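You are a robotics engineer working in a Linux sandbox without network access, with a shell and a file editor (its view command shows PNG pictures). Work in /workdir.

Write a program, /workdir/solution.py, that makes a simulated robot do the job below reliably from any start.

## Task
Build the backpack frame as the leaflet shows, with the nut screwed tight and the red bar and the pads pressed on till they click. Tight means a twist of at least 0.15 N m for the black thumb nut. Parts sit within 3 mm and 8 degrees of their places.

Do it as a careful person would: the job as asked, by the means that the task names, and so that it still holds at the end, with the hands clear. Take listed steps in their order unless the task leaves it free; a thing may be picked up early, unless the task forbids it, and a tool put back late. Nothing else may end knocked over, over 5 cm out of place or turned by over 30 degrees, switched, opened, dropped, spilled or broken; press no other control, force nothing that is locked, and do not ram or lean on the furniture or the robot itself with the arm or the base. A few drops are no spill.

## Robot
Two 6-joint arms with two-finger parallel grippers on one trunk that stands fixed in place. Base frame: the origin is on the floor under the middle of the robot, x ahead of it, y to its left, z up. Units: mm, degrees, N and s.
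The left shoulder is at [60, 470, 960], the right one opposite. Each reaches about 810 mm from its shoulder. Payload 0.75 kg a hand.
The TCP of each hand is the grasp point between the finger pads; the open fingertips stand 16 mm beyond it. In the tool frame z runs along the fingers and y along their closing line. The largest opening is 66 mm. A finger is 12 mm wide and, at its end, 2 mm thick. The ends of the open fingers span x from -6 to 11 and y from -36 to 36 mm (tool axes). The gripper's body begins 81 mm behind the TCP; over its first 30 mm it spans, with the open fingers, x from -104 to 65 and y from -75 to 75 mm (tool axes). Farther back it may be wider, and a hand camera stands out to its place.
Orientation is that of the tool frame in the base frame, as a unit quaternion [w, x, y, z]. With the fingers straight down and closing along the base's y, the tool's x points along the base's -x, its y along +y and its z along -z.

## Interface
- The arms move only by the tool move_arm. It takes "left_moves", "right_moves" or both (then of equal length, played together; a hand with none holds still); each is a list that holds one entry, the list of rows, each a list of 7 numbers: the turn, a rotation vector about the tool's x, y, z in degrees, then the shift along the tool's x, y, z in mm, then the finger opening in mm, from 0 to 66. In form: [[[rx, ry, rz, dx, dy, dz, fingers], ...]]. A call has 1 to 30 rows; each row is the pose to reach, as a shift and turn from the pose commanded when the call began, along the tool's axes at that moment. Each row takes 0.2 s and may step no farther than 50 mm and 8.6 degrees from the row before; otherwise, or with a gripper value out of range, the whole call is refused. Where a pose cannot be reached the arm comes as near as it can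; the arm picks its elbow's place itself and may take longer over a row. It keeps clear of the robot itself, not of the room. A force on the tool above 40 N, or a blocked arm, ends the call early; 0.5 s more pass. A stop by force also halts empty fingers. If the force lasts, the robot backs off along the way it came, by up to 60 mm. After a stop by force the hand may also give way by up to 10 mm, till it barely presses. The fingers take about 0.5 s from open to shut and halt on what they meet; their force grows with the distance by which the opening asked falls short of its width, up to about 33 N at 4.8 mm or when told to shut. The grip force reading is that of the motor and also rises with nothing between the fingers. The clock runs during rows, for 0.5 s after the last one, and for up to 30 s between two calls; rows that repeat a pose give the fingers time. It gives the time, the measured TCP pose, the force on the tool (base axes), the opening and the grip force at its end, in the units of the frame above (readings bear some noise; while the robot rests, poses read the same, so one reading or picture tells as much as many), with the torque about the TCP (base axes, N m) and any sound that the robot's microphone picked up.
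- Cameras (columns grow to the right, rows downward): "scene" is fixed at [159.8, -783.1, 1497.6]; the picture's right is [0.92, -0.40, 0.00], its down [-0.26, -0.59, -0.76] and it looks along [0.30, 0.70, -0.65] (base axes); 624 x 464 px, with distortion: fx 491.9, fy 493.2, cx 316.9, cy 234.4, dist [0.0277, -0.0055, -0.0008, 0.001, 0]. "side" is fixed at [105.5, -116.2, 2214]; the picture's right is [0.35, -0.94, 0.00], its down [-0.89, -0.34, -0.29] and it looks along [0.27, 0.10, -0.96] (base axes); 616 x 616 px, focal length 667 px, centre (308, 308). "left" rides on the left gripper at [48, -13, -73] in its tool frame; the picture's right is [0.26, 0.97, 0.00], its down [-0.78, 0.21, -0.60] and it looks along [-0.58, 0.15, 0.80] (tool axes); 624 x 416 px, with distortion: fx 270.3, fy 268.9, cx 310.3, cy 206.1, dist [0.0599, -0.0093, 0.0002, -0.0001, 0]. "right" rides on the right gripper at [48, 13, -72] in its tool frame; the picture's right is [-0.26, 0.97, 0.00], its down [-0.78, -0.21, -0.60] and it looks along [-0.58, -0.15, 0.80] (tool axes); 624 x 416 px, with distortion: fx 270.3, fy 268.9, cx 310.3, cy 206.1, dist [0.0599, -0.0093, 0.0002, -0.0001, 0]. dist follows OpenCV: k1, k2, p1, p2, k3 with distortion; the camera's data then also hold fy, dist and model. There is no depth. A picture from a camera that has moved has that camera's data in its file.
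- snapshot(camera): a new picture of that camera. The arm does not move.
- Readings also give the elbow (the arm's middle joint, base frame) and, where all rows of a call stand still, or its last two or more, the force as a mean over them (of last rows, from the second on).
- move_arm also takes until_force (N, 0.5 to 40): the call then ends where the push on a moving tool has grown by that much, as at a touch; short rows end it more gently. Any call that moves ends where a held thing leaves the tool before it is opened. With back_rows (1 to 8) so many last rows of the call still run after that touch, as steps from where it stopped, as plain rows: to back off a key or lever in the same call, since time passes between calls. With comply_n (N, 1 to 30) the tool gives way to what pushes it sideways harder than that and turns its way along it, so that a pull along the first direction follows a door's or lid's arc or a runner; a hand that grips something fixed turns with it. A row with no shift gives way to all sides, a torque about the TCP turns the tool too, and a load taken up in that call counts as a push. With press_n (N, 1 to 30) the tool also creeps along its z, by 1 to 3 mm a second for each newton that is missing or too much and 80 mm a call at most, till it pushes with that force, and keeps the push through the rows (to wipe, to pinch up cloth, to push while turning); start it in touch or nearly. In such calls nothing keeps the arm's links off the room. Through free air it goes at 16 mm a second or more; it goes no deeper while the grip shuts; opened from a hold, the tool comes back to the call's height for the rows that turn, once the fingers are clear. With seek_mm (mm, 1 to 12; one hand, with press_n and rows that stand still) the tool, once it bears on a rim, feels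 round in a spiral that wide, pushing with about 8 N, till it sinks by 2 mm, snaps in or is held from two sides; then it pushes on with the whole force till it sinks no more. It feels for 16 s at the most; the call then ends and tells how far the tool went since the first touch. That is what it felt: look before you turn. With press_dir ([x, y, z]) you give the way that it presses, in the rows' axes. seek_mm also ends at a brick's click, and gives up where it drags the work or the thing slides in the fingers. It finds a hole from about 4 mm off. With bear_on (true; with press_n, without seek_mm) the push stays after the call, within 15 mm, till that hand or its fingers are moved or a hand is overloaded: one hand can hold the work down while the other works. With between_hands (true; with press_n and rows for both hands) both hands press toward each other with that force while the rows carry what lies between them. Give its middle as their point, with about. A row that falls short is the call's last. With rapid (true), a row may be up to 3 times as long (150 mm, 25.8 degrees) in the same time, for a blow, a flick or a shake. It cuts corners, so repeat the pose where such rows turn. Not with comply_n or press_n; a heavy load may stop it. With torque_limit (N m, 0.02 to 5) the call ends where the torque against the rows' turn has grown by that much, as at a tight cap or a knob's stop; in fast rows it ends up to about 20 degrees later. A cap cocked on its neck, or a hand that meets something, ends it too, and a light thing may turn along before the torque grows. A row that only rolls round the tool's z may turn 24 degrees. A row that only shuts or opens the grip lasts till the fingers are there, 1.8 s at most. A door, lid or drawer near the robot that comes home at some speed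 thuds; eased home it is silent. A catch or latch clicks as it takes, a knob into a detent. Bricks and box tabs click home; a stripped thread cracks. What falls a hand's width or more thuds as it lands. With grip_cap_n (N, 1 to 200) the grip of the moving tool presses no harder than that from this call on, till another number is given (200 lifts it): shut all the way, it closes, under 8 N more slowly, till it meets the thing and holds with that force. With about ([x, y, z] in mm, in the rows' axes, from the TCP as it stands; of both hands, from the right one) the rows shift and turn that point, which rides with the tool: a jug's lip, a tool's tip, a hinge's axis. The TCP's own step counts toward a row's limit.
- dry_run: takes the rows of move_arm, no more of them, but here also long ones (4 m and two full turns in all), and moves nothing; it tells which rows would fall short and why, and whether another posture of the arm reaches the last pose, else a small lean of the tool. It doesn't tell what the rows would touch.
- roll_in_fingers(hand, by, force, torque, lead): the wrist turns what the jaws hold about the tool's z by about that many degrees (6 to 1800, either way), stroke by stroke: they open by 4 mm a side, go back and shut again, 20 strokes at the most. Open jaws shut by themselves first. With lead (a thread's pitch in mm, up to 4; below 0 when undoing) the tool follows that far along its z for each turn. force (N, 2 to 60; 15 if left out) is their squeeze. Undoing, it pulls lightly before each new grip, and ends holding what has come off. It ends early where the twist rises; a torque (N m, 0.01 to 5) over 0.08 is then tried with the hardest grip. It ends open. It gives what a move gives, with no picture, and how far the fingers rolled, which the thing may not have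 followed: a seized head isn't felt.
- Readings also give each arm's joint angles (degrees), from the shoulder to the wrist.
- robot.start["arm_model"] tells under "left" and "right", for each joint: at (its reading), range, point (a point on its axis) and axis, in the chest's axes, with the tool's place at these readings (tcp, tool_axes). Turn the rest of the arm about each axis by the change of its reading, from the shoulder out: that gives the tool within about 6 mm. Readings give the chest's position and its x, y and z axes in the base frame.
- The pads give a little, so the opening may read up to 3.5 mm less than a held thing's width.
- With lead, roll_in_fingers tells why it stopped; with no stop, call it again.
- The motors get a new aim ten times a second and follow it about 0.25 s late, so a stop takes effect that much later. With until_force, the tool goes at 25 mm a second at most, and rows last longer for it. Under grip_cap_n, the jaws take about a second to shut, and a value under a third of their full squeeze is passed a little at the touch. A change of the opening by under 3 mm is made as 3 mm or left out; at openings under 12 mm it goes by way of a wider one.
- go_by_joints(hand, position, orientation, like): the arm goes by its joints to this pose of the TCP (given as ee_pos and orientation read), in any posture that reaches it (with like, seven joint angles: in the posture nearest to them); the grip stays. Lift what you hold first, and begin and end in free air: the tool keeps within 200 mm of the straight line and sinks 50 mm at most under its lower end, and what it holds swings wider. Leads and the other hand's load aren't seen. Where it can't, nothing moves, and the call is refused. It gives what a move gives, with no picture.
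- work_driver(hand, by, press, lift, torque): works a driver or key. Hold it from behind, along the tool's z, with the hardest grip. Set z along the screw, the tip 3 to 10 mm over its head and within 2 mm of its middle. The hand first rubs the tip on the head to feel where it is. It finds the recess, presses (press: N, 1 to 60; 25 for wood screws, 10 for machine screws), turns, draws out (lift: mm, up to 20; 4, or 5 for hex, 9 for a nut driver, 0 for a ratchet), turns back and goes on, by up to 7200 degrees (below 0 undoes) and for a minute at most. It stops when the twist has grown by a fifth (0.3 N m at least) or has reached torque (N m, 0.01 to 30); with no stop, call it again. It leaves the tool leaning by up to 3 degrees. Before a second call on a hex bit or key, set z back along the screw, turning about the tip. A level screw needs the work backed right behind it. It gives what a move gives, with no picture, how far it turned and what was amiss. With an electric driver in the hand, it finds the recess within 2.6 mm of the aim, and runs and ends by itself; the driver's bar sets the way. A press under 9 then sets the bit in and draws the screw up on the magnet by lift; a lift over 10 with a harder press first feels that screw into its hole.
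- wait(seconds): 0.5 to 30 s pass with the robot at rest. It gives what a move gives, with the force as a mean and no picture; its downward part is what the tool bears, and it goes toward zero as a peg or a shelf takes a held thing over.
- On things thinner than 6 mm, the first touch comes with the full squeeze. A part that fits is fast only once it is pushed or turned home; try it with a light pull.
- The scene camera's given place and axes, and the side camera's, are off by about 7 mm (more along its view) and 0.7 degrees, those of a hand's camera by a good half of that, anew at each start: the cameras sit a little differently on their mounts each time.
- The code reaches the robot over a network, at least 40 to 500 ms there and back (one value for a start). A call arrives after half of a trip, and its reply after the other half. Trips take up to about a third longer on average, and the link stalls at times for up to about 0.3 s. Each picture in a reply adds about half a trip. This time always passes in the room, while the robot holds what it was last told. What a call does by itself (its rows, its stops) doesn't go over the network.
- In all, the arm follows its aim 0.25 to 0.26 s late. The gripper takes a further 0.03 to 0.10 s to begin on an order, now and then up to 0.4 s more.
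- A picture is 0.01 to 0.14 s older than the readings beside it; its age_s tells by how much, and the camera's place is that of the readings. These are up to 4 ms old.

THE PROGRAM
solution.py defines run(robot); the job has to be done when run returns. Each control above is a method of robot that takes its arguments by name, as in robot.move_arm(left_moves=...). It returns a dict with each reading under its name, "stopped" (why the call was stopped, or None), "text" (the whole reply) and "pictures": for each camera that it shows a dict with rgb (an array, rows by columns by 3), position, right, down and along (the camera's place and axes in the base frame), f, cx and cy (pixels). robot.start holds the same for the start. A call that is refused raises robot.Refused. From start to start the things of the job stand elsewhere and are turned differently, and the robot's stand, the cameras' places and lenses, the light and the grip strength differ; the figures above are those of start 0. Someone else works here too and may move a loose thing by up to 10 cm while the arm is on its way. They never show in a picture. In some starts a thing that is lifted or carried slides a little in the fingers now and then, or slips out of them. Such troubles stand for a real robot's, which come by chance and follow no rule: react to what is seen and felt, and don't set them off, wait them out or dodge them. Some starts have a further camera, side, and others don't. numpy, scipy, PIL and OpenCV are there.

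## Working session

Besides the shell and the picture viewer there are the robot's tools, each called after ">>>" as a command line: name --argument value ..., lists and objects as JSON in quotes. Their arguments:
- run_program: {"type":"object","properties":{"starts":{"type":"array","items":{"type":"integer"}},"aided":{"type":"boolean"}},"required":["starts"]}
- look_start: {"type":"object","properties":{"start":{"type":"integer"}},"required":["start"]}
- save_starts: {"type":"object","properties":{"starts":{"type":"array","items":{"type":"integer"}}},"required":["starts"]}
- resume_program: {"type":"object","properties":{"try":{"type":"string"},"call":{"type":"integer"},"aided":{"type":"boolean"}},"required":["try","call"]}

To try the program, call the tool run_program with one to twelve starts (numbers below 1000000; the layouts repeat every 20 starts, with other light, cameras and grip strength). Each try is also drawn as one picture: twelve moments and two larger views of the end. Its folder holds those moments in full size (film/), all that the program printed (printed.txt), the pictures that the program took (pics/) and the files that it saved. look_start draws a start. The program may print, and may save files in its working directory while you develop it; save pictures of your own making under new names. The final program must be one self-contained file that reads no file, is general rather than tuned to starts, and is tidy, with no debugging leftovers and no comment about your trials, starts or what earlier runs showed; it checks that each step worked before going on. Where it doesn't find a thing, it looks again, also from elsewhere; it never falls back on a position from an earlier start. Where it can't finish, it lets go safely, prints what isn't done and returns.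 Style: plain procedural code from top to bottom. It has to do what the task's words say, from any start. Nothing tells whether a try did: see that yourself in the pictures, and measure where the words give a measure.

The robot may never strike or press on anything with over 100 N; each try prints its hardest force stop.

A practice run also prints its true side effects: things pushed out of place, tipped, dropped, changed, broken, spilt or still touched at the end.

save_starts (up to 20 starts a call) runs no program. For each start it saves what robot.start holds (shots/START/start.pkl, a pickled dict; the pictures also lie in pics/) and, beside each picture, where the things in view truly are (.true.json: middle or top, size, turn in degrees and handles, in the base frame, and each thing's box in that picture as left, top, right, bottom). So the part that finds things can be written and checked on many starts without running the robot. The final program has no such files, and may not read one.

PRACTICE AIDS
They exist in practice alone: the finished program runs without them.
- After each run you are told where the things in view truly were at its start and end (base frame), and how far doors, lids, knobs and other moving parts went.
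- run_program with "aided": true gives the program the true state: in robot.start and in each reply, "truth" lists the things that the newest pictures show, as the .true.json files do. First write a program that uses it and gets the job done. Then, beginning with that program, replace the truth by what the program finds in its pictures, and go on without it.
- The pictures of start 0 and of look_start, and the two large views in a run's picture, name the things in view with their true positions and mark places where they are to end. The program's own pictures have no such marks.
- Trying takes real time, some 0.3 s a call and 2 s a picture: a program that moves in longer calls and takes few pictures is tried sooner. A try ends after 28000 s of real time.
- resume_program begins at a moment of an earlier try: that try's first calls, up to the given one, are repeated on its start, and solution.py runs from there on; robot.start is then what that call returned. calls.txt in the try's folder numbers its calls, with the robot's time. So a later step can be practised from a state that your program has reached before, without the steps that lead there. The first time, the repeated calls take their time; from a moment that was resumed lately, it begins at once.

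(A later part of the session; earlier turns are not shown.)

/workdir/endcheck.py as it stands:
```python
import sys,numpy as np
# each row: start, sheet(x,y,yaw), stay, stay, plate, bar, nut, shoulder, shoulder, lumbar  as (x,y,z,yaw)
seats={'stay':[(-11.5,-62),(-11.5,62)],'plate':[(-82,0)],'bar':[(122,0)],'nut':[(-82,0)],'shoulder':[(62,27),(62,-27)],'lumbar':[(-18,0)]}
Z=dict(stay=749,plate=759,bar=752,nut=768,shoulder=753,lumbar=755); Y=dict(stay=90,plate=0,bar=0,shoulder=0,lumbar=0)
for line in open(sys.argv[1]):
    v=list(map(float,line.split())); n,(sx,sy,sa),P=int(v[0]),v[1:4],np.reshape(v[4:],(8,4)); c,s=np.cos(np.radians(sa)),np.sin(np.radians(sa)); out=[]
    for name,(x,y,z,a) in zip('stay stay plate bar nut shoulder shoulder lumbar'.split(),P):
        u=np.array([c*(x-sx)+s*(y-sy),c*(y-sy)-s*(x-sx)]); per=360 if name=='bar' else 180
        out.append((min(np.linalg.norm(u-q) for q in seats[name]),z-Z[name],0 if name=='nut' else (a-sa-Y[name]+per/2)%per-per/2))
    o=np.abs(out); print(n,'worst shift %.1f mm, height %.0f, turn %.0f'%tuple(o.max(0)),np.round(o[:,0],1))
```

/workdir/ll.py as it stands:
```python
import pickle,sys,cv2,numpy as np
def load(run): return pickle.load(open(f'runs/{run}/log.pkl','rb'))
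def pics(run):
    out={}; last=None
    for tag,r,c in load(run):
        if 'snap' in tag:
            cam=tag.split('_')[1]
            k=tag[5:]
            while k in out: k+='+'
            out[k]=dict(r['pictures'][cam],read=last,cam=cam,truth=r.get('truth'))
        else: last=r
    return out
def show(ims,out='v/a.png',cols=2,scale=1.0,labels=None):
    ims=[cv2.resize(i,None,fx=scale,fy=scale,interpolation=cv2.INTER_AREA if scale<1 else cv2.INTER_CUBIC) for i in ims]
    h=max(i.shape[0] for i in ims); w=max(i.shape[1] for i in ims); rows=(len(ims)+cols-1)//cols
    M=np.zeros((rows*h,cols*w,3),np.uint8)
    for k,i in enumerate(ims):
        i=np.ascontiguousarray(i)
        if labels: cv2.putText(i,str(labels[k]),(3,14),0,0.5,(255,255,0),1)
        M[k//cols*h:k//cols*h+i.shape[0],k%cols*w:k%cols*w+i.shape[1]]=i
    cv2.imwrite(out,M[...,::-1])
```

View /workdir/v/a.png

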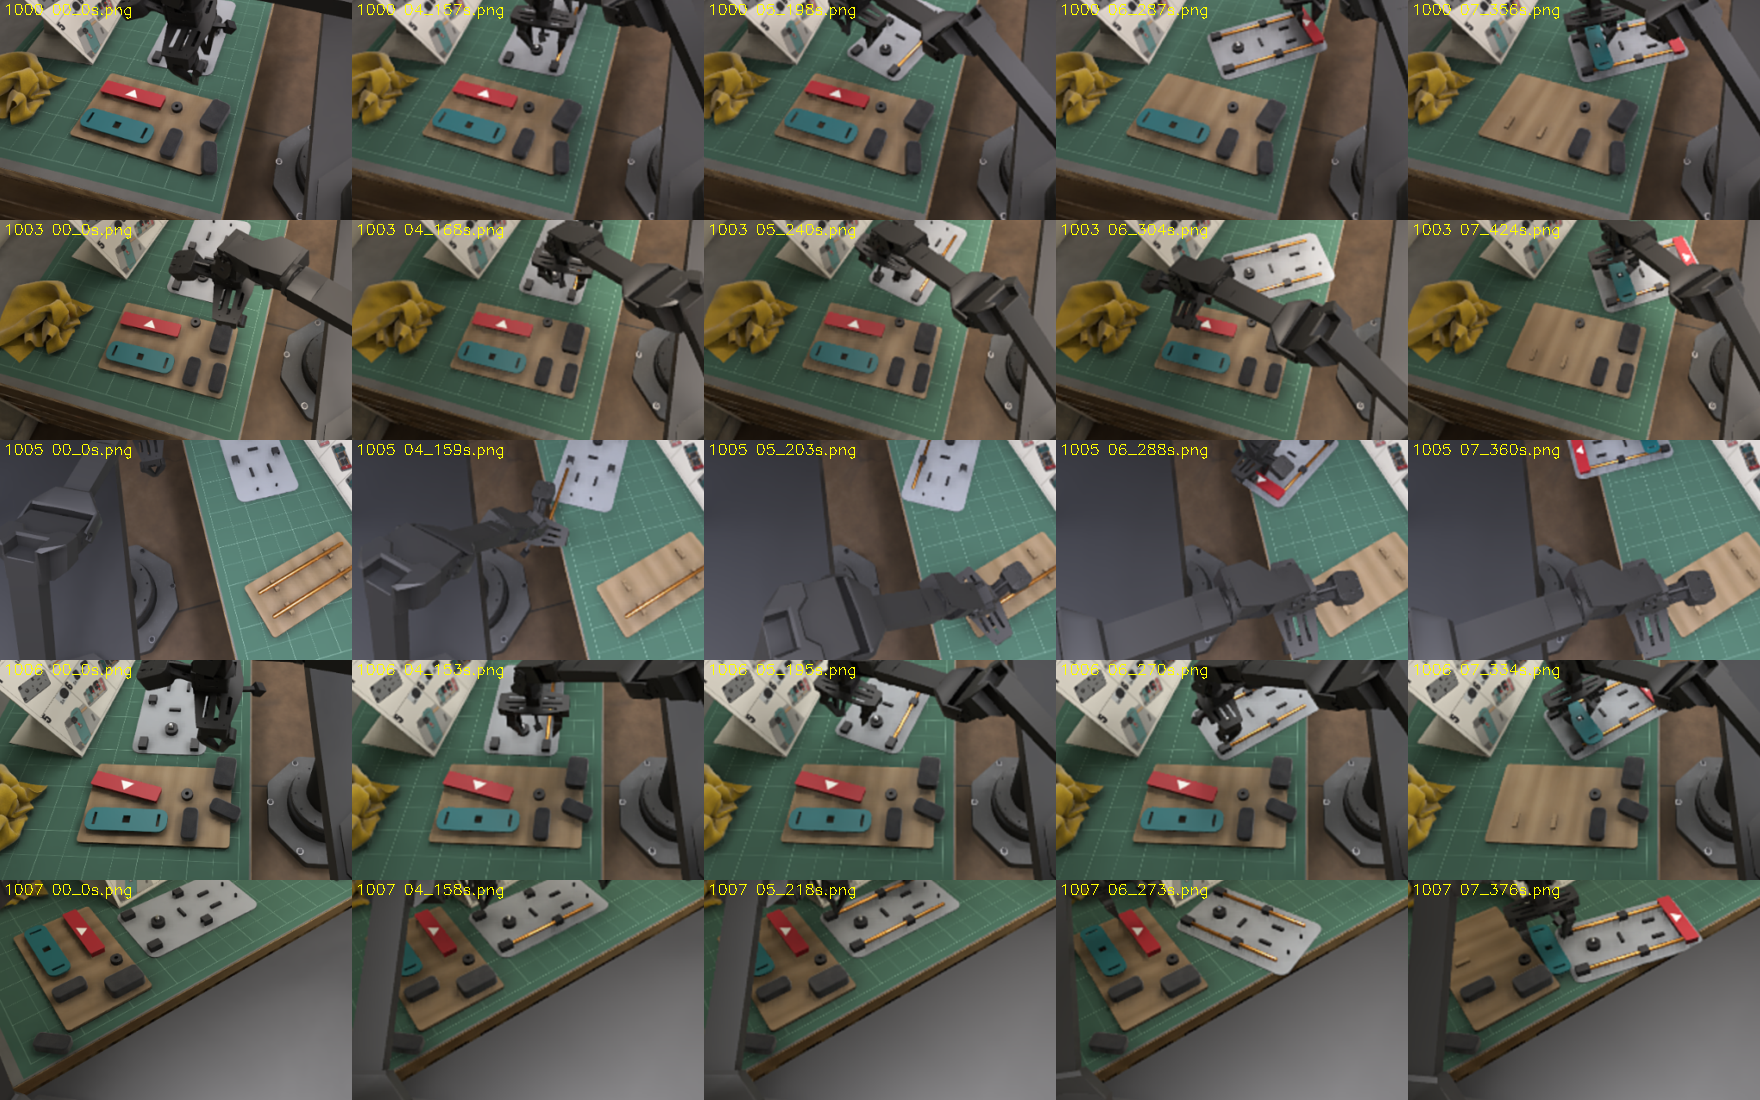

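```bash
cd /workdir && ls runs/062_start1000/pics | head -8; grep snapshot runs/062_start1000/calls.txt | awk '$2>330 && $2<420' | tr '\n' ';'; python - <<'E'
import ll,glob,numpy as np
from PIL import Image
ims=[];lab=[]
for n,t0 in ((1000,356),(1003,424),(1005,360),(1006,334)):
    snaps=[l.split() for l in open(f'/workdir/runs/062_start{n}/calls.txt') if 'snapshot' in l]
    fs=sorted(glob.glob(f'/workdir/runs/062_start{n}/pics/*.png')); fs=fs[len(fs)-len(snaps):]
    ks=[k for k,s in enumerate(snaps) if float(s[1])>t0][:7]
    for k in ks: ims.append(np.array(Image.open(fs[k]).convert('RGB'))); lab.append(f'{n} {snaps[k][1]}s')
ll.show(ims,cols=7,labels=lab,scale=.42)
E
```

```text
000_left.json
000_left.png
000_right.json
000_right.png
000_scene.json
000_scene.png
000_side.json
000_side.png
173 333.6 s snapshot;181 346.6 s snapshot;184 351.4 s snapshot;186 353.8 s snapshot;188 356.2 s snapshot;196 369.4 s snapshot;199 373.9 s snapshot;202 378.0 s snapshot;204 381.6 s snapshot;207 386.9 s snapshot;215 400.2 s snapshot;217 405.5 s snapshot;221 412.9 s snapshot;224 416.9 s snapshot;
```

View /workdir/v/a.png

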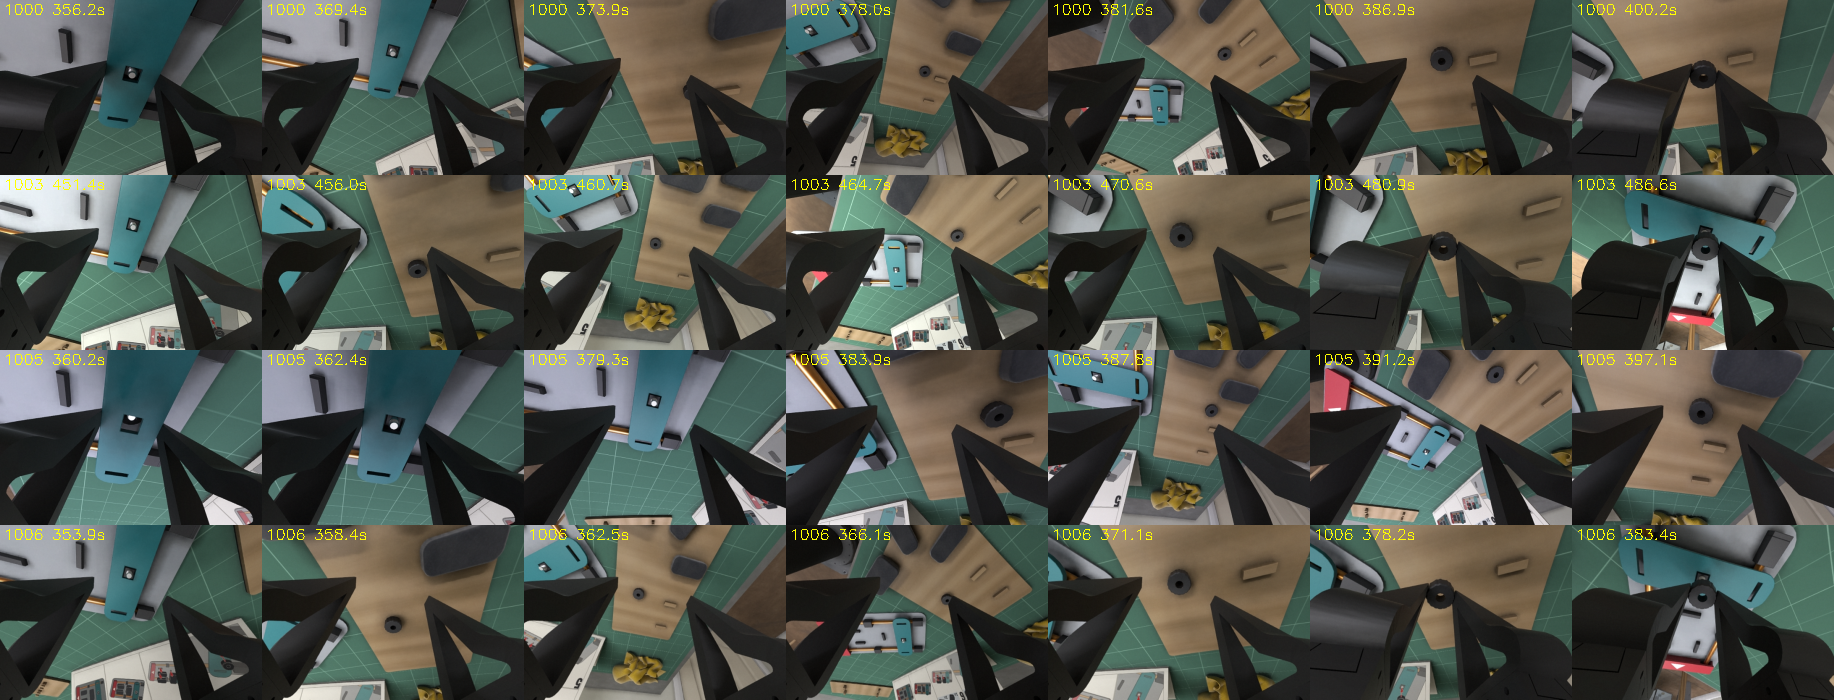

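```bash
cd /workdir && for r in runs/060_* runs/061_*; do echo "$r: $(grep turned $r/trace.txt | tail -5 | sed 's/ q5.*//; s/^ *[0-9]* turned//' | tr '\n' '|')"; done
```

```text
runs/060_start208:  False | False | False 0.08 0.07 0.09 0.04 0.03| True 0.09 0.09 0.06 0.22 0.35| True 0.03 0.02 -0.02 -0.02 0.43|
runs/060_start218:  False | False | False 0.04 0.08 0.06 0.09 0.03| True 0.07 0.02 0.09 0.04 0.28| True 0.03 0.05 0.02 -0.10 0.35|
runs/060_start219:  False | False | False 0.06 0.10 0.07 0.07 0.02| True 0.04 0.03 0.11 0.23 0.44| True 0.01 -0.01 -0.07 -0.02 0.43|
runs/060_start220:  False | False | False 0.09 0.02 0.08 0.08 0.07| True 0.05 0.12 0.26 0.08 0.44| True 0.00 -0.04 -0.02 0.13 0.34|
runs/060_start221:  False | False | False 0.04 0.03 0.01 0.02 0.03| True 0.10 0.04 0.07 0.18 0.32| True 0.02 0.02 0.11 0.12 0.42|
runs/060_start222:  False | False | False | True 0.06 0.09 0.12 0.11 0.43| True -0.01 0.23 0.13 0.19 0.38|
runs/060_start223:  False | False | False 0.03 0.05 0.07 0.02 0.03| True 0.04 0.03 0.09 0.04 0.40| True 0.00 0.03 0.02 -0.02 0.39|
runs/060_start228:  False | False | False 0.07 0.09 0.08 0.04 0.06| True 0.05 0.07 0.07 0.20 0.35| True 0.03 0.05 0.03 -0.02 0.46|
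runs/061_start224:  False | False | False 0.05 0.12 0.04 0.05 0.07| True 0.05 0.09 0.05 0.09 0.40| True 0.00 0.05 0.01 -0.06 0.34|
runs/061_start225:  False | False | False 0.06 0.07 0.01 0.06 0.05| True 0.02 0.02 0.13 0.07 0.48| True 0.03 0.04 0.01 -0.08 0.33|
runs/061_start226:  False | False | False 0.07 0.09 0.06 0.05 -0.02| True 0.03 0.05 0.05 0.08 0.43| True 0.01 -0.01 -0.06 -0.09 0.55|
runs/061_start227:  False | False | False | True 0.10 0.28 0.21 0.10 0.42| True -0.02 -0.02 -0.06 0.24 0.44|
runs/061_start229:  False | False | False 0.06 0.00 0.04 0.06 0.02| True 0.03 0.05 0.01 0.18 0.34| True 0.03 -0.02 0.06 0.00 0.48|
runs/061_start230:  False | False | False 0.02 0.07 0.05 0.07 0.05| True 0.01 0.01 0.10 0.20 0.37| True -0.01 0.05 0.06 0.10 0.42|
runs/061_start231:  False | False | False 0.04 0.07 0.10 0.03 0.07| True 0.05 0.05 0.10 0.18 0.33| True -0.08 -0.04 -0.04 -0.07 0.32|
runs/061_start232:  False | False | False 0.05 0.07 0.01 0.03 0.01| True 0.03 -0.01 0.16 0.20 0.40| True 0.00 -0.02 0.03 -0.04 0.33|
runs/061_start233:  False | False 0.01 0.04 0.05 0.07 0.00| False 0.03 -0.06 -0.01 -0.03 0.01| True 0.05 0.02 0.07 0.14 0.35| True 0.01 -0.02 -0.14 0.09 0.39|
runs/061_start234:  False | False | False 0.11 0.12 0.05 0.06 0.07| True 0.10 0.07 0.10 0.25 0.39| True 0.01 0.01 0.06 0.12 0.44|
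```

>>> run_program --starts '[1010,1011,1012,1013,1014,1015,1016,1017,1018,1019]'

```text
start 1010: the program ran to its end; ended at 992 s after 464 calls; force stops 0; side effects: none; picture: runs/063_start1010/film.png
truly, at the start (base frame, mm): frame stay middle [501.0, -360.0, 761.0], turned 103.0 degrees; frame stay middle [515.0, -419.0, 761.0], turned 103.0 degrees; teal hip plate middle [530.0, 350.0, 758.0], turned -90.0 degrees; red top bar middle [547.0, 244.0, 756.0], turned 95.0 degrees; black thumb nut middle [413.0, 286.0, 754.0], turned -168.0 degrees; shoulder pad middle [398.0, 353.0, 757.0], turned -90.0 degrees; shoulder pad middle [305.0, 343.0, 755.0], turned 174.0 degrees; lumbar pad middle [330.0, 254.0, 759.0], turned 75.0 degrees; backpack frame sheet middle [470.0, 30.0, 755.0], turned -90.0 degrees; pad board middle [470.0, 305.0, 748.0], turned -90.0 degrees
truly, at the end (base frame, mm): frame stay middle [406.0, 36.0, 749.0], turned 180.0 degrees; frame stay middle [530.0, 39.0, 749.0], turned -180.0 degrees; teal hip plate middle [467.0, 109.0, 759.0], turned -90.0 degrees; red top bar middle [468.0, -95.0, 752.0], turned -90.0 degrees; black thumb nut middle [467.0, 109.0, 768.0], turned -29.0 degrees; shoulder pad middle [441.0, -35.0, 753.0], turned -91.0 degrees; shoulder pad middle [495.0, -35.0, 753.0], turned 89.0 degrees; lumbar pad middle [468.0, 45.0, 755.0], turned 90.0 degrees; pad board middle [470.0, 305.0, 748.0], turned -90.0 degrees; stay board middle [508.0, -391.0, 750.0], turned -77.0 degrees; backpack frame sheet middle [468.0, 27.0, 755.0], turned -90.0 degrees
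Trying again: the bar is not where it was
The frame is built.

start 1011: the program ran to its end; ended at 874 s after 433 calls; force stops 0; side effects: none; picture: runs/063_start1011/film.png
truly, at the start (base frame, mm): frame stay middle [475.0, -302.0, 761.0], turned 96.0 degrees; frame stay middle [481.0, -362.0, 761.0], turned 96.0 degrees; teal hip plate middle [530.0, 400.0, 758.0], turned -90.0 degrees; red top bar middle [523.0, 265.0, 756.0], turned 92.0 degrees; black thumb nut middle [454.0, 333.0, 754.0], turned 166.0 degrees; shoulder pad middle [405.0, 391.0, 757.0], turned 93.0 degrees; shoulder pad middle [338.0, 479.0, 749.0], turned -21.0 degrees; lumbar pad middle [332.0, 302.0, 759.0], turned -63.0 degrees; pad board middle [470.0, 355.0, 748.0], turned -90.0 degrees; backpack frame sheet middle [470.0, 80.0, 755.0], turned -90.0 degrees; stay board middle [478.0, -333.0, 750.0], turned -84.0 degrees
truly, at the end (base frame, mm): frame stay middle [399.0, 84.0, 749.0], turned -179.0 degrees; frame stay middle [524.0, 86.0, 749.0], turned -179.0 degrees; teal hip plate middle [460.0, 156.0, 759.0], turned -90.0 degrees; red top bar middle [464.0, -48.0, 752.0], turned -89.0 degrees; black thumb nut middle [460.0, 155.0, 768.0], turned -131.0 degrees; shoulder pad middle [490.0, 12.0, 753.0], turned 91.0 degrees; shoulder pad middle [436.0, 11.0, 753.0], turned -89.0 degrees; lumbar pad middle [461.0, 92.0, 755.0], turned -89.0 degrees; pad board middle [470.0, 355.0, 748.0], turned -90.0 degrees; stay board middle [478.0, -333.0, 750.0], turned -84.0 degrees; backpack frame sheet middle [461.0, 74.0, 755.0], turned -89.0 degrees; teal cord lock barrel middle [610.0, -645.0, 764.0], turned -90.0 degrees; red cord lock barrel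 middle [670.0, -645.0, 764.0], turned -90.0 degrees; barrel block middle [670.0, -645.0, 746.0], turned -90.0 degrees
Trying again: the nut slipped out of the fingers
The frame is built.

start 1012: the program ran to its end; ended at 878 s after 478 calls; force stops 0; side effects: none; picture: runs/063_start1012/film.png
truly, at the start (base frame, mm): frame stay middle [558.0, -375.0, 761.0], turned 70.0 degrees; frame stay middle [538.0, -431.0, 761.0], turned 70.0 degrees; teal hip plate middle [530.0, 350.0, 758.0], turned -90.0 degrees; red top bar middle [535.0, 265.0, 756.0], turned -90.0 degrees; black thumb nut middle [418.0, 243.0, 754.0], turned 90.0 degrees; shoulder pad middle [404.0, 376.0, 757.0], turned -115.0 degrees; shoulder pad middle [322.0, 179.0, 749.0], turned -42.0 degrees; lumbar pad middle [310.0, 271.0, 758.0], turned 83.0 degrees; pad board middle [470.0, 305.0, 748.0], turned -90.0 degrees; backpack frame sheet middle [470.0, 30.0, 755.0], turned -90.0 degrees; leaflet middle [755.0, -42.0, 873.0], turned -88.0 degrees; lining middle [826.0, 338.0, 759.0], its own corners [[797.0, 398.0, 741.0], [723.0, 277.0, 752.0], [910.0, 333.0, 741.0], [832.0, 457.0, 741.0]], 30% lying open
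truly, at the end (base frame, mm): frame stay middle [403.0, 35.0, 749.0], turned -179.0 degrees; frame stay middle [527.0, 37.0, 749.0], turned -180.0 degrees; teal hip plate middle [465.0, 108.0, 759.0], turned -91.0 degrees; red top bar middle [466.0, -96.0, 752.0], turned -90.0 degrees; black thumb nut middle [465.0, 108.0, 768.0], turned -120.0 degrees; shoulder pad middle [438.0, -36.0, 753.0], turned -90.0 degrees; shoulder pad middle [492.0, -36.0, 753.0], turned 90.0 degrees; lumbar pad middle [465.0, 44.0, 755.0], turned 90.0 degrees; pad board middle [470.0, 305.0, 748.0], turned -90.0 degrees; stay board middle [548.0, -404.0, 750.0], turned -110.0 degrees; teal cord lock barrel middle [610.0, -695.0, 764.0], turned -90.0 degrees; backpack frame sheet middle [465.0, 26.0, 755.0], turned -90.0 degrees; red cord lock barrel middle [670.0, -695.0, 764.0], turned -90.0 degrees
Trying again: the plate did not drop over its key
The frame is built.

start 1013: the program ran to its end; ended at 994 s after 530 calls; force stops 0; side effects: none; picture: runs/063_start1013/film.png
truly, at the start (base frame, mm): frame stay middle [591.0, -419.0, 761.0], turned 68.0 degrees; frame stay middle [568.0, -475.0, 761.0], turned 68.0 degrees; teal hip plate middle [580.0, 300.0, 758.0], turned -90.0 degrees; red top bar middle [584.0, 185.0, 756.0], turned -73.0 degrees; black thumb nut middle [460.0, 214.0, 754.0], turned -97.0 degrees; shoulder pad middle [448.0, 303.0, 757.0], turned -90.0 degrees; shoulder pad middle [393.0, 350.0, 756.0], turned -73.0 degrees; lumbar pad middle [376.0, 181.0, 759.0], turned -100.0 degrees; backpack frame sheet middle [520.0, -20.0, 755.0], turned -90.0 degrees; pad board middle [520.0, 255.0, 748.0], turned -90.0 degrees
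truly, at the end (base frame, mm): frame stay middle [454.0, -8.0, 749.0], turned 179.0 degrees; frame stay middle [577.0, -11.0, 749.0], turned 179.0 degrees; teal hip plate middle [516.0, 61.0, 759.0], turned -92.0 degrees; red top bar middle [513.0, -143.0, 752.0], turned -91.0 degrees; black thumb nut middle [517.0, 61.0, 768.0], turned -2.0 degrees; shoulder pad middle [541.0, -83.0, 753.0], turned 89.0 degrees; shoulder pad middle [487.0, -82.0, 753.0], turned 89.0 degrees; lumbar pad middle [516.0, -3.0, 755.0], turned -91.0 degrees; pad board middle [520.0, 255.0, 748.0], turned -90.0 degrees; stay board middle [579.0, -448.0, 750.0], turned -112.0 degrees
The frame is built.

start 1014: the program ran to its end; ended at 1080 s after 566 calls; force stops 0; side effects: none; picture: runs/063_start1014/film.png
truly, at the start (base frame, mm): frame stay middle [569.0, -334.0, 761.0], turned 75.0 degrees; frame stay middle [554.0, -393.0, 761.0], turned 75.0 degrees; teal hip plate middle [630.0, 350.0, 758.0], turned -90.0 degrees; red top bar middle [524.0, 283.0, 756.0], turned 92.0 degrees; black thumb nut middle [626.0, 211.0, 752.0], turned 82.0 degrees; shoulder pad middle [498.0, 353.0, 757.0], turned -90.0 degrees; shoulder pad middle [497.0, 432.0, 749.0], turned -15.0 degrees; lumbar pad middle [417.0, 210.0, 757.0], turned -105.0 degrees; pad board middle [570.0, 305.0, 748.0], turned -90.0 degrees; backpack frame sheet middle [570.0, 30.0, 755.0], turned -90.0 degrees
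truly, at the end (base frame, mm): frame stay middle [503.0, 44.0, 749.0], turned 176.0 degrees; frame stay middle [626.0, 36.0, 749.0], turned 176.0 degrees; teal hip plate middle [569.0, 111.0, 759.0], turned -94.0 degrees; red top bar middle [555.0, -93.0, 752.0], turned -94.0 degrees; black thumb nut middle [569.0, 111.0, 768.0], turned -163.0 degrees; shoulder pad middle [586.0, -35.0, 753.0], turned 86.0 degrees; shoulder pad middle [532.0, -31.0, 753.0], turned 86.0 degrees; lumbar pad middle [564.0, 47.0, 755.0], turned -94.0 degrees; stay board middle [561.0, -365.0, 750.0], turned -105.0 degrees; pad board middle [570.0, 305.0, 748.0], turned -90.0 degrees; backpack frame sheet middle [563.0, 29.0, 755.0], turned -94.0 degrees
Trying again: the nut cannot be fitted as it is held
The frame is built.

start 1015: the program ran to its end; ended at 873 s after 462 calls; force stops 0; side effects: none; picture: runs/063_start1015/film.png
truly, at the start (base frame, mm): frame stay middle [551.0, -286.0, 761.0], turned 66.0 degrees; frame stay middle [526.0, -340.0, 761.0], turned 66.0 degrees; teal hip plate middle [588.0, 471.0, 758.0], turned -91.0 degrees; red top bar middle [592.0, 386.0, 756.0], turned -91.0 degrees; black thumb nut middle [507.0, 331.0, 752.0], turned -142.0 degrees; shoulder pad middle [457.0, 475.0, 757.0], turned -91.0 degrees; shoulder pad middle [377.0, 466.0, 757.0], turned 162.0 degrees; lumbar pad middle [407.0, 381.0, 759.0], turned -1.0 degrees; backpack frame sheet middle [520.0, 130.0, 755.0], turned -90.0 degrees; pad board middle [528.0, 427.0, 748.0], turned -91.0 degrees
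truly, at the end (base frame, mm): frame stay middle [454.0, 140.0, 749.0], turned -180.0 degrees; frame stay middle [578.0, 141.0, 749.0], turned -180.0 degrees; teal hip plate middle [514.0, 211.0, 759.0], turned -90.0 degrees; red top bar middle [516.0, 7.0, 752.0], turned -89.0 degrees; black thumb nut middle [515.0, 211.0, 768.0], turned 57.0 degrees; shoulder pad middle [489.0, 67.0, 753.0], turned -90.0 degrees; shoulder pad middle [543.0, 67.0, 753.0], turned 90.0 degrees; lumbar pad middle [515.0, 147.0, 755.0], turned 90.0 degrees; pad board middle [528.0, 427.0, 748.0], turned -91.0 degrees; stay board middle [538.0, -314.0, 750.0], turned -114.0 degrees; backpack frame sheet middle [515.0, 129.0, 755.0], turned -90.0 degrees; teal cord lock barrel middle [660.0, -595.0, 764.0], turned -90.0 degrees; red cord lock barrel middle [720.0, -595.0, 764.0], turned -90.0 degrees; barrel block middle [720.0, -595.0, 746.0], turned -90.0 degrees
Trying again: the shoulder pad is not where it was
The frame is built.

start 1016: the program ran to its end; ended at 835 s after 451 calls; force stops 0; side effects: none; picture: runs/063_start1016/film.png
truly, at the start (base frame, mm): frame stay middle [511.0, -371.0, 761.0], turned 83.0 degrees; frame stay middle [504.0, -430.0, 761.0], turned 83.0 degrees; teal hip plate middle [530.0, 350.0, 758.0], turned -90.0 degrees; red top bar middle [535.0, 265.0, 756.0], turned -90.0 degrees; black thumb nut middle [476.0, 219.0, 754.0], turned -75.0 degrees; shoulder pad middle [398.0, 353.0, 757.0], turned -90.0 degrees; shoulder pad middle [303.0, 368.0, 755.0], turned -62.0 degrees; lumbar pad middle [370.0, 244.0, 759.0], turned 17.0 degrees; pad board middle [470.0, 305.0, 748.0], turned -90.0 degrees; backpack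 frame sheet middle [470.0, 30.0, 755.0], turned -90.0 degrees
truly, at the end (base frame, mm): frame stay middle [396.0, 37.0, 749.0], turned 178.0 degrees; frame stay middle [521.0, 34.0, 749.0], turned 178.0 degrees; teal hip plate middle [460.0, 107.0, 759.0], turned -92.0 degrees; red top bar middle [455.0, -96.0, 752.0], turned -91.0 degrees; black thumb nut middle [460.0, 107.0, 768.0], turned 80.0 degrees; shoulder pad middle [484.0, -37.0, 753.0], turned 88.0 degrees; shoulder pad middle [430.0, -36.0, 753.0], turned 88.0 degrees; lumbar pad middle [459.0, 43.0, 755.0], turned 88.0 degrees; pad board middle [470.0, 305.0, 748.0], turned -90.0 degrees; stay board middle [508.0, -402.0, 750.0], turned -97.0 degrees; teal cord lock barrel middle [610.0, -695.0, 764.0], turned -90.0 degrees; backpack frame sheet middle [458.0, 26.0, 755.0], turned -92.0 degrees
The frame is built.

start 1017: the program ran to its end; ended at 949 s after 511 calls; force stops 0; side effects: none; picture: runs/063_start1017/film.png
truly, at the start (base frame, mm): frame stay middle [546.0, -338.0, 761.0], turned 106.0 degrees; frame stay middle [562.0, -396.0, 761.0], turned 106.0 degrees; teal hip plate middle [586.0, 374.0, 758.0], turned -92.0 degrees; red top bar middle [587.0, 288.0, 756.0], turned -92.0 degrees; black thumb nut middle [548.0, 242.0, 754.0], turned 78.0 degrees; shoulder pad middle [454.0, 382.0, 757.0], turned -92.0 degrees; shoulder pad middle [382.0, 183.0, 749.0], turned -178.0 degrees; lumbar pad middle [374.0, 403.0, 759.0], turned -168.0 degrees; pad board middle [524.0, 331.0, 748.0], turned -92.0 degrees; backpack frame sheet middle [520.0, 30.0, 755.0], turned -90.0 degrees
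truly, at the end (base frame, mm): frame stay middle [452.0, 43.0, 749.0], turned 178.0 degrees; frame stay middle [576.0, 38.0, 749.0], turned 177.0 degrees; teal hip plate middle [517.0, 112.0, 759.0], turned -93.0 degrees; red top bar middle [508.0, -92.0, 752.0], turned -92.0 degrees; black thumb nut middle [517.0, 112.0, 768.0], turned -141.0 degrees; shoulder pad middle [484.0, -30.0, 753.0], turned 87.0 degrees; shoulder pad middle [538.0, -33.0, 753.0], turned -93.0 degrees; lumbar pad middle [514.0, 48.0, 755.0], turned -92.0 degrees; pad board middle [524.0, 331.0, 748.0], turned -92.0 degrees; stay board middle [554.0, -368.0, 750.0], turned -74.0 degrees; backpack frame sheet middle [513.0, 30.0, 755.0], turned -93.0 degrees; teal cord lock barrel middle [660.0, -695.0, 764.0], turned -90.0 degrees
The frame is built.

start 1018: the program ran to its end; ended at 840 s after 454 calls; force stops 0; side effects: none; picture: runs/063_start1018/film.png
truly, at the start (base frame, mm): frame stay middle [491.0, -273.0, 761.0], turned 106.0 degrees; frame stay middle [507.0, -331.0, 761.0], turned 106.0 degrees; teal hip plate middle [580.0, 450.0, 758.0], turned -90.0 degrees; red top bar middle [585.0, 365.0, 756.0], turned -90.0 degrees; black thumb nut middle [471.0, 309.0, 752.0], turned 166.0 degrees; shoulder pad middle [448.0, 453.0, 757.0], turned -90.0 degrees; shoulder pad middle [385.0, 453.0, 757.0], turned -90.0 degrees; lumbar pad middle [382.0, 297.0, 756.0], turned 171.0 degrees; pad board middle [520.0, 405.0, 748.0], turned -90.0 degrees; backpack frame sheet middle [520.0, 130.0, 755.0], turned -90.0 degrees; stay board middle [499.0, -303.0, 750.0], turned -74.0 degrees
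truly, at the end (base frame, mm): frame stay middle [457.0, 135.0, 749.0], turned 180.0 degrees; frame stay middle [582.0, 134.0, 749.0], turned 180.0 degrees; teal hip plate middle [520.0, 205.0, 759.0], turned -91.0 degrees; red top bar middle [518.0, 1.0, 752.0], turned -90.0 degrees; black thumb nut middle [520.0, 205.0, 768.0], turned -38.0 degrees; shoulder pad middle [546.0, 61.0, 753.0], turned -91.0 degrees; shoulder pad middle [492.0, 61.0, 753.0], turned -91.0 degrees; lumbar pad middle [520.0, 141.0, 755.0], turned -90.0 degrees; pad board middle [520.0, 405.0, 748.0], turned -90.0 degrees; stay board middle [499.0, -303.0, 750.0], turned -74.0 degrees; backpack frame sheet middle [519.0, 123.0, 755.0], turned -91.0 degrees; teal cord lock barrel middle [660.0, -595.0, 764.0], turned -90.0 degrees; red cord lock barrel middle [720.0, -595.0, 764.0], turned -90.0 degrees; barrel block middle [720.0, -595.0, 746.0], turned -90.0 degrees
The frame is built.

start 1019: the program ran to its end; ended at 934 s after 497 calls; force stops 0; side effects: none; picture: runs/063_start1019/film.png
truly, at the start (base frame, mm): frame stay middle [546.0, -305.0, 761.0], turned 110.0 degrees; frame stay middle [567.0, -361.0, 761.0], turned 110.0 degrees; teal hip plate middle [580.0, 400.0, 758.0], turned -90.0 degrees; red top bar middle [585.0, 315.0, 756.0], turned -90.0 degrees; black thumb nut middle [468.0, 293.0, 754.0], turned 90.0 degrees; shoulder pad middle [448.0, 403.0, 757.0], turned -90.0 degrees; shoulder pad middle [394.0, 484.0, 749.0], turned 12.0 degrees; lumbar pad middle [400.0, 308.0, 759.0], turned 0.0 degrees; pad board middle [520.0, 355.0, 748.0], turned -90.0 degrees; backpack frame sheet middle [520.0, 80.0, 755.0], turned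 -90.0 degrees; stay board middle [557.0, -334.0, 750.0], turned -70.0 degrees
truly, at the end (base frame, mm): frame stay middle [451.0, 88.0, 749.0], turned 179.0 degrees; frame stay middle [575.0, 87.0, 749.0], turned 179.0 degrees; teal hip plate middle [514.0, 158.0, 759.0], turned -91.0 degrees; red top bar middle [512.0, -46.0, 752.0], turned -90.0 degrees; black thumb nut middle [514.0, 158.0, 768.0], turned -121.0 degrees; shoulder pad middle [540.0, 14.0, 753.0], turned 89.0 degrees; shoulder pad middle [486.0, 15.0, 753.0], turned 90.0 degrees; lumbar pad middle [513.0, 94.0, 755.0], turned 90.0 degrees; pad board middle [520.0, 355.0, 748.0], turned -90.0 degrees; stay board middle [556.0, -333.0, 750.0], turned -70.0 degrees; backpack frame sheet middle [513.0, 76.0, 755.0], turned -91.0 degrees; teal cord lock barrel middle [660.0, -645.0, 764.0], turned -90.0 degrees
The frame is built.
```

```bash
cd /workdir && cat > e063.txt <<'E'
1010 468 27 -90 406 36 749 180 530 39 749 -180 467 109 759 -90 468 -95 752 -90 467 109 768 0 441 -35 753 -91 495 -35 753 89 468 45 755 90
1011 461 74 -89 399 84 749 -179 524 86 749 -179 460 156 759 -90 464 -48 752 -89 460 155 768 0 490 12 753 91 436 11 753 -89 461 92 755 -89
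1012 465 26 -90 403 35 749 -179 527 37 749 -180 465 108 759 -91 466 -96 752 -90 465 108 768 0 438 -36 753 -90 492 -36 753 90 465 44 755 90
1013 515.7 -21 -91 454 -8 749 179 577 -11 749 179 516 61 759 -92 513 -143 752 -91 517 61 768 0 541 -83 753 89 487 -82 753 89 516 -3 755 -91
1014 563 29 -94 503 44 749 176 626 36 749 176 569 111 759 -94 555 -93 752 -94 569 111 768 0 586 -35 753 86 532 -31 753 86 564 47 755 -94
1015 515 129 -90 454 140 749 -180 578 141 749 -180 514 211 759 -90 516 7 752 -89 515 211 768 0 489 67 753 -90 543 67 753 90 515 147 755 90
1016 458 26 -92 396 37 749 178 521 34 749 178 460 107 759 -92 455 -96 752 -91 460 107 768 0 484 -37 753 88 430 -36 753 88 459 43 755 88
1017 513 30 -93 452 43 749 178 576 38 749 177 517 112 759 -93 508 -92 752 -92 517 112 768 0 484 -30 753 87 538 -33 753 -93 514 48 755 -92
1018 519 123 -91 457 135 749 180 582 134 749 180 520 205 759 -91 518 1 752 -90 520 205 768 0 546 61 753 -91 492 61 753 -91 520 141 755 -90
1019 513 76 -91 451 88 749 179 575 87 749 179 514 158 759 -91 512 -46 752 -90 514 158 768 0 540 14 753 89 486 15 753 90 513 94 755 90
E
python endcheck.py e063.txt; grep -h "stay.*|" runs/06[01]_*/trace.txt | grep again | tail -5; grep -n "STAY_HOME" src/*.py
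```

```text
1010 worst shift 2.5 mm, height 0, turn 1 [2.5 0.5 1.  0.  1.  0.  0.  0. ]
1011 worst shift 1.3 mm, height 0, turn 1 [0.5 1.3 0.4 0.9 1.1 1.  1.1 0.3]
1012 worst shift 2.5 mm, height 0, turn 1 [2.5 0.5 0.  1.  0.  0.  0.  0. ]
1013 worst shift 1.1 mm, height 0, turn 1 [0.4 1.  1.1 0.6 0.1 0.8 0.8 0. ]
1014 worst shift 1.3 mm, height 0, turn 0 [1.3 0.4 0.3 0.6 0.3 0.5 0.3 0.3]
1015 worst shift 1.1 mm, height 0, turn 1 [1.1 1.1 1.  1.  0.  1.  1.  0. ]
1016 worst shift 2.7 mm, height 0, turn 1 [2.7 1.5 1.3 1.3 1.3 1.2 1.5 1.1]
1017 worst shift 1.8 mm, height 0, turn 1 [1.8 0.5 0.3 1.4 0.3 1.3 1.3 0.1]
1018 worst shift 1.2 mm, height 0, turn 1 [0.6 1.  0.4 1.1 0.4 1.2 1.2 0.7]
1019 worst shift 1.2 mm, height 0, turn 1 [0.6 0.6 0.4 1.1 0.4 1.2 1.2 0.3]
   60 again stay 103 0.98 [ 0.1 -0.4  1.1 -0.0  0.8  0.3] 1.0 [ 569.4 -332.6  757.6]/-14.1/1.1 | [569, -334, 761]/75/90 [554, -393, 761]/75/90
   86 again stay 72 1.00 [ 0.6 -0.4  0.0 -0.0  0.7 -0.1] 0.6 [ 495.2   61.2  742.4]/76.1/1.1 | [497, 61, 749]/166/90 [554, -393, 761]/75/90
   106 again stay 100 0.93 [ 0.2 -0.0  0.5  0.0  0.4 -0.0] 0.6 [ 554.7 -390.1  756.7]/-14.4/0.5 | [482, 70, 749]/146/90 [554, -393, 761]/75/90
   108 again stay 114 0.97 [-0.4 -0.9  1.2 -0.0  1.3  0.3] 1.6 [ 554.2 -390.9  758.0]/-14.0/1.4 | [482, 70, 749]/146/90 [554, -393, 761]/75/90
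   139 again stay 74 1.00 [ 0.5  0.1 -0.4  0.0  0.7  0.1] 0.6 [ 583.8    5.5  743.2]/57.2/0.9 | [484, 72, 749]/147/90 [587, 4, 749]/147/90
src/80_steps.py:87:STAY_HOME = -136.5      # and where it meets the end of its pocket
src/80_steps.py:229:        if slack("right", feeding(part, seat, STAY_HOME)) < -2:
src/80_steps.py:232:    for tip, beyond, step in ((-52, 0, 7), (-98, 0, 7), (STAY_HOME, 4, 4), (STAY_HOME, 4, 2)):
src/80_steps.py:240:    if not in_channel(part) or stay_ends(part)[0, 0] > STAY_HOME + 1.8:
```

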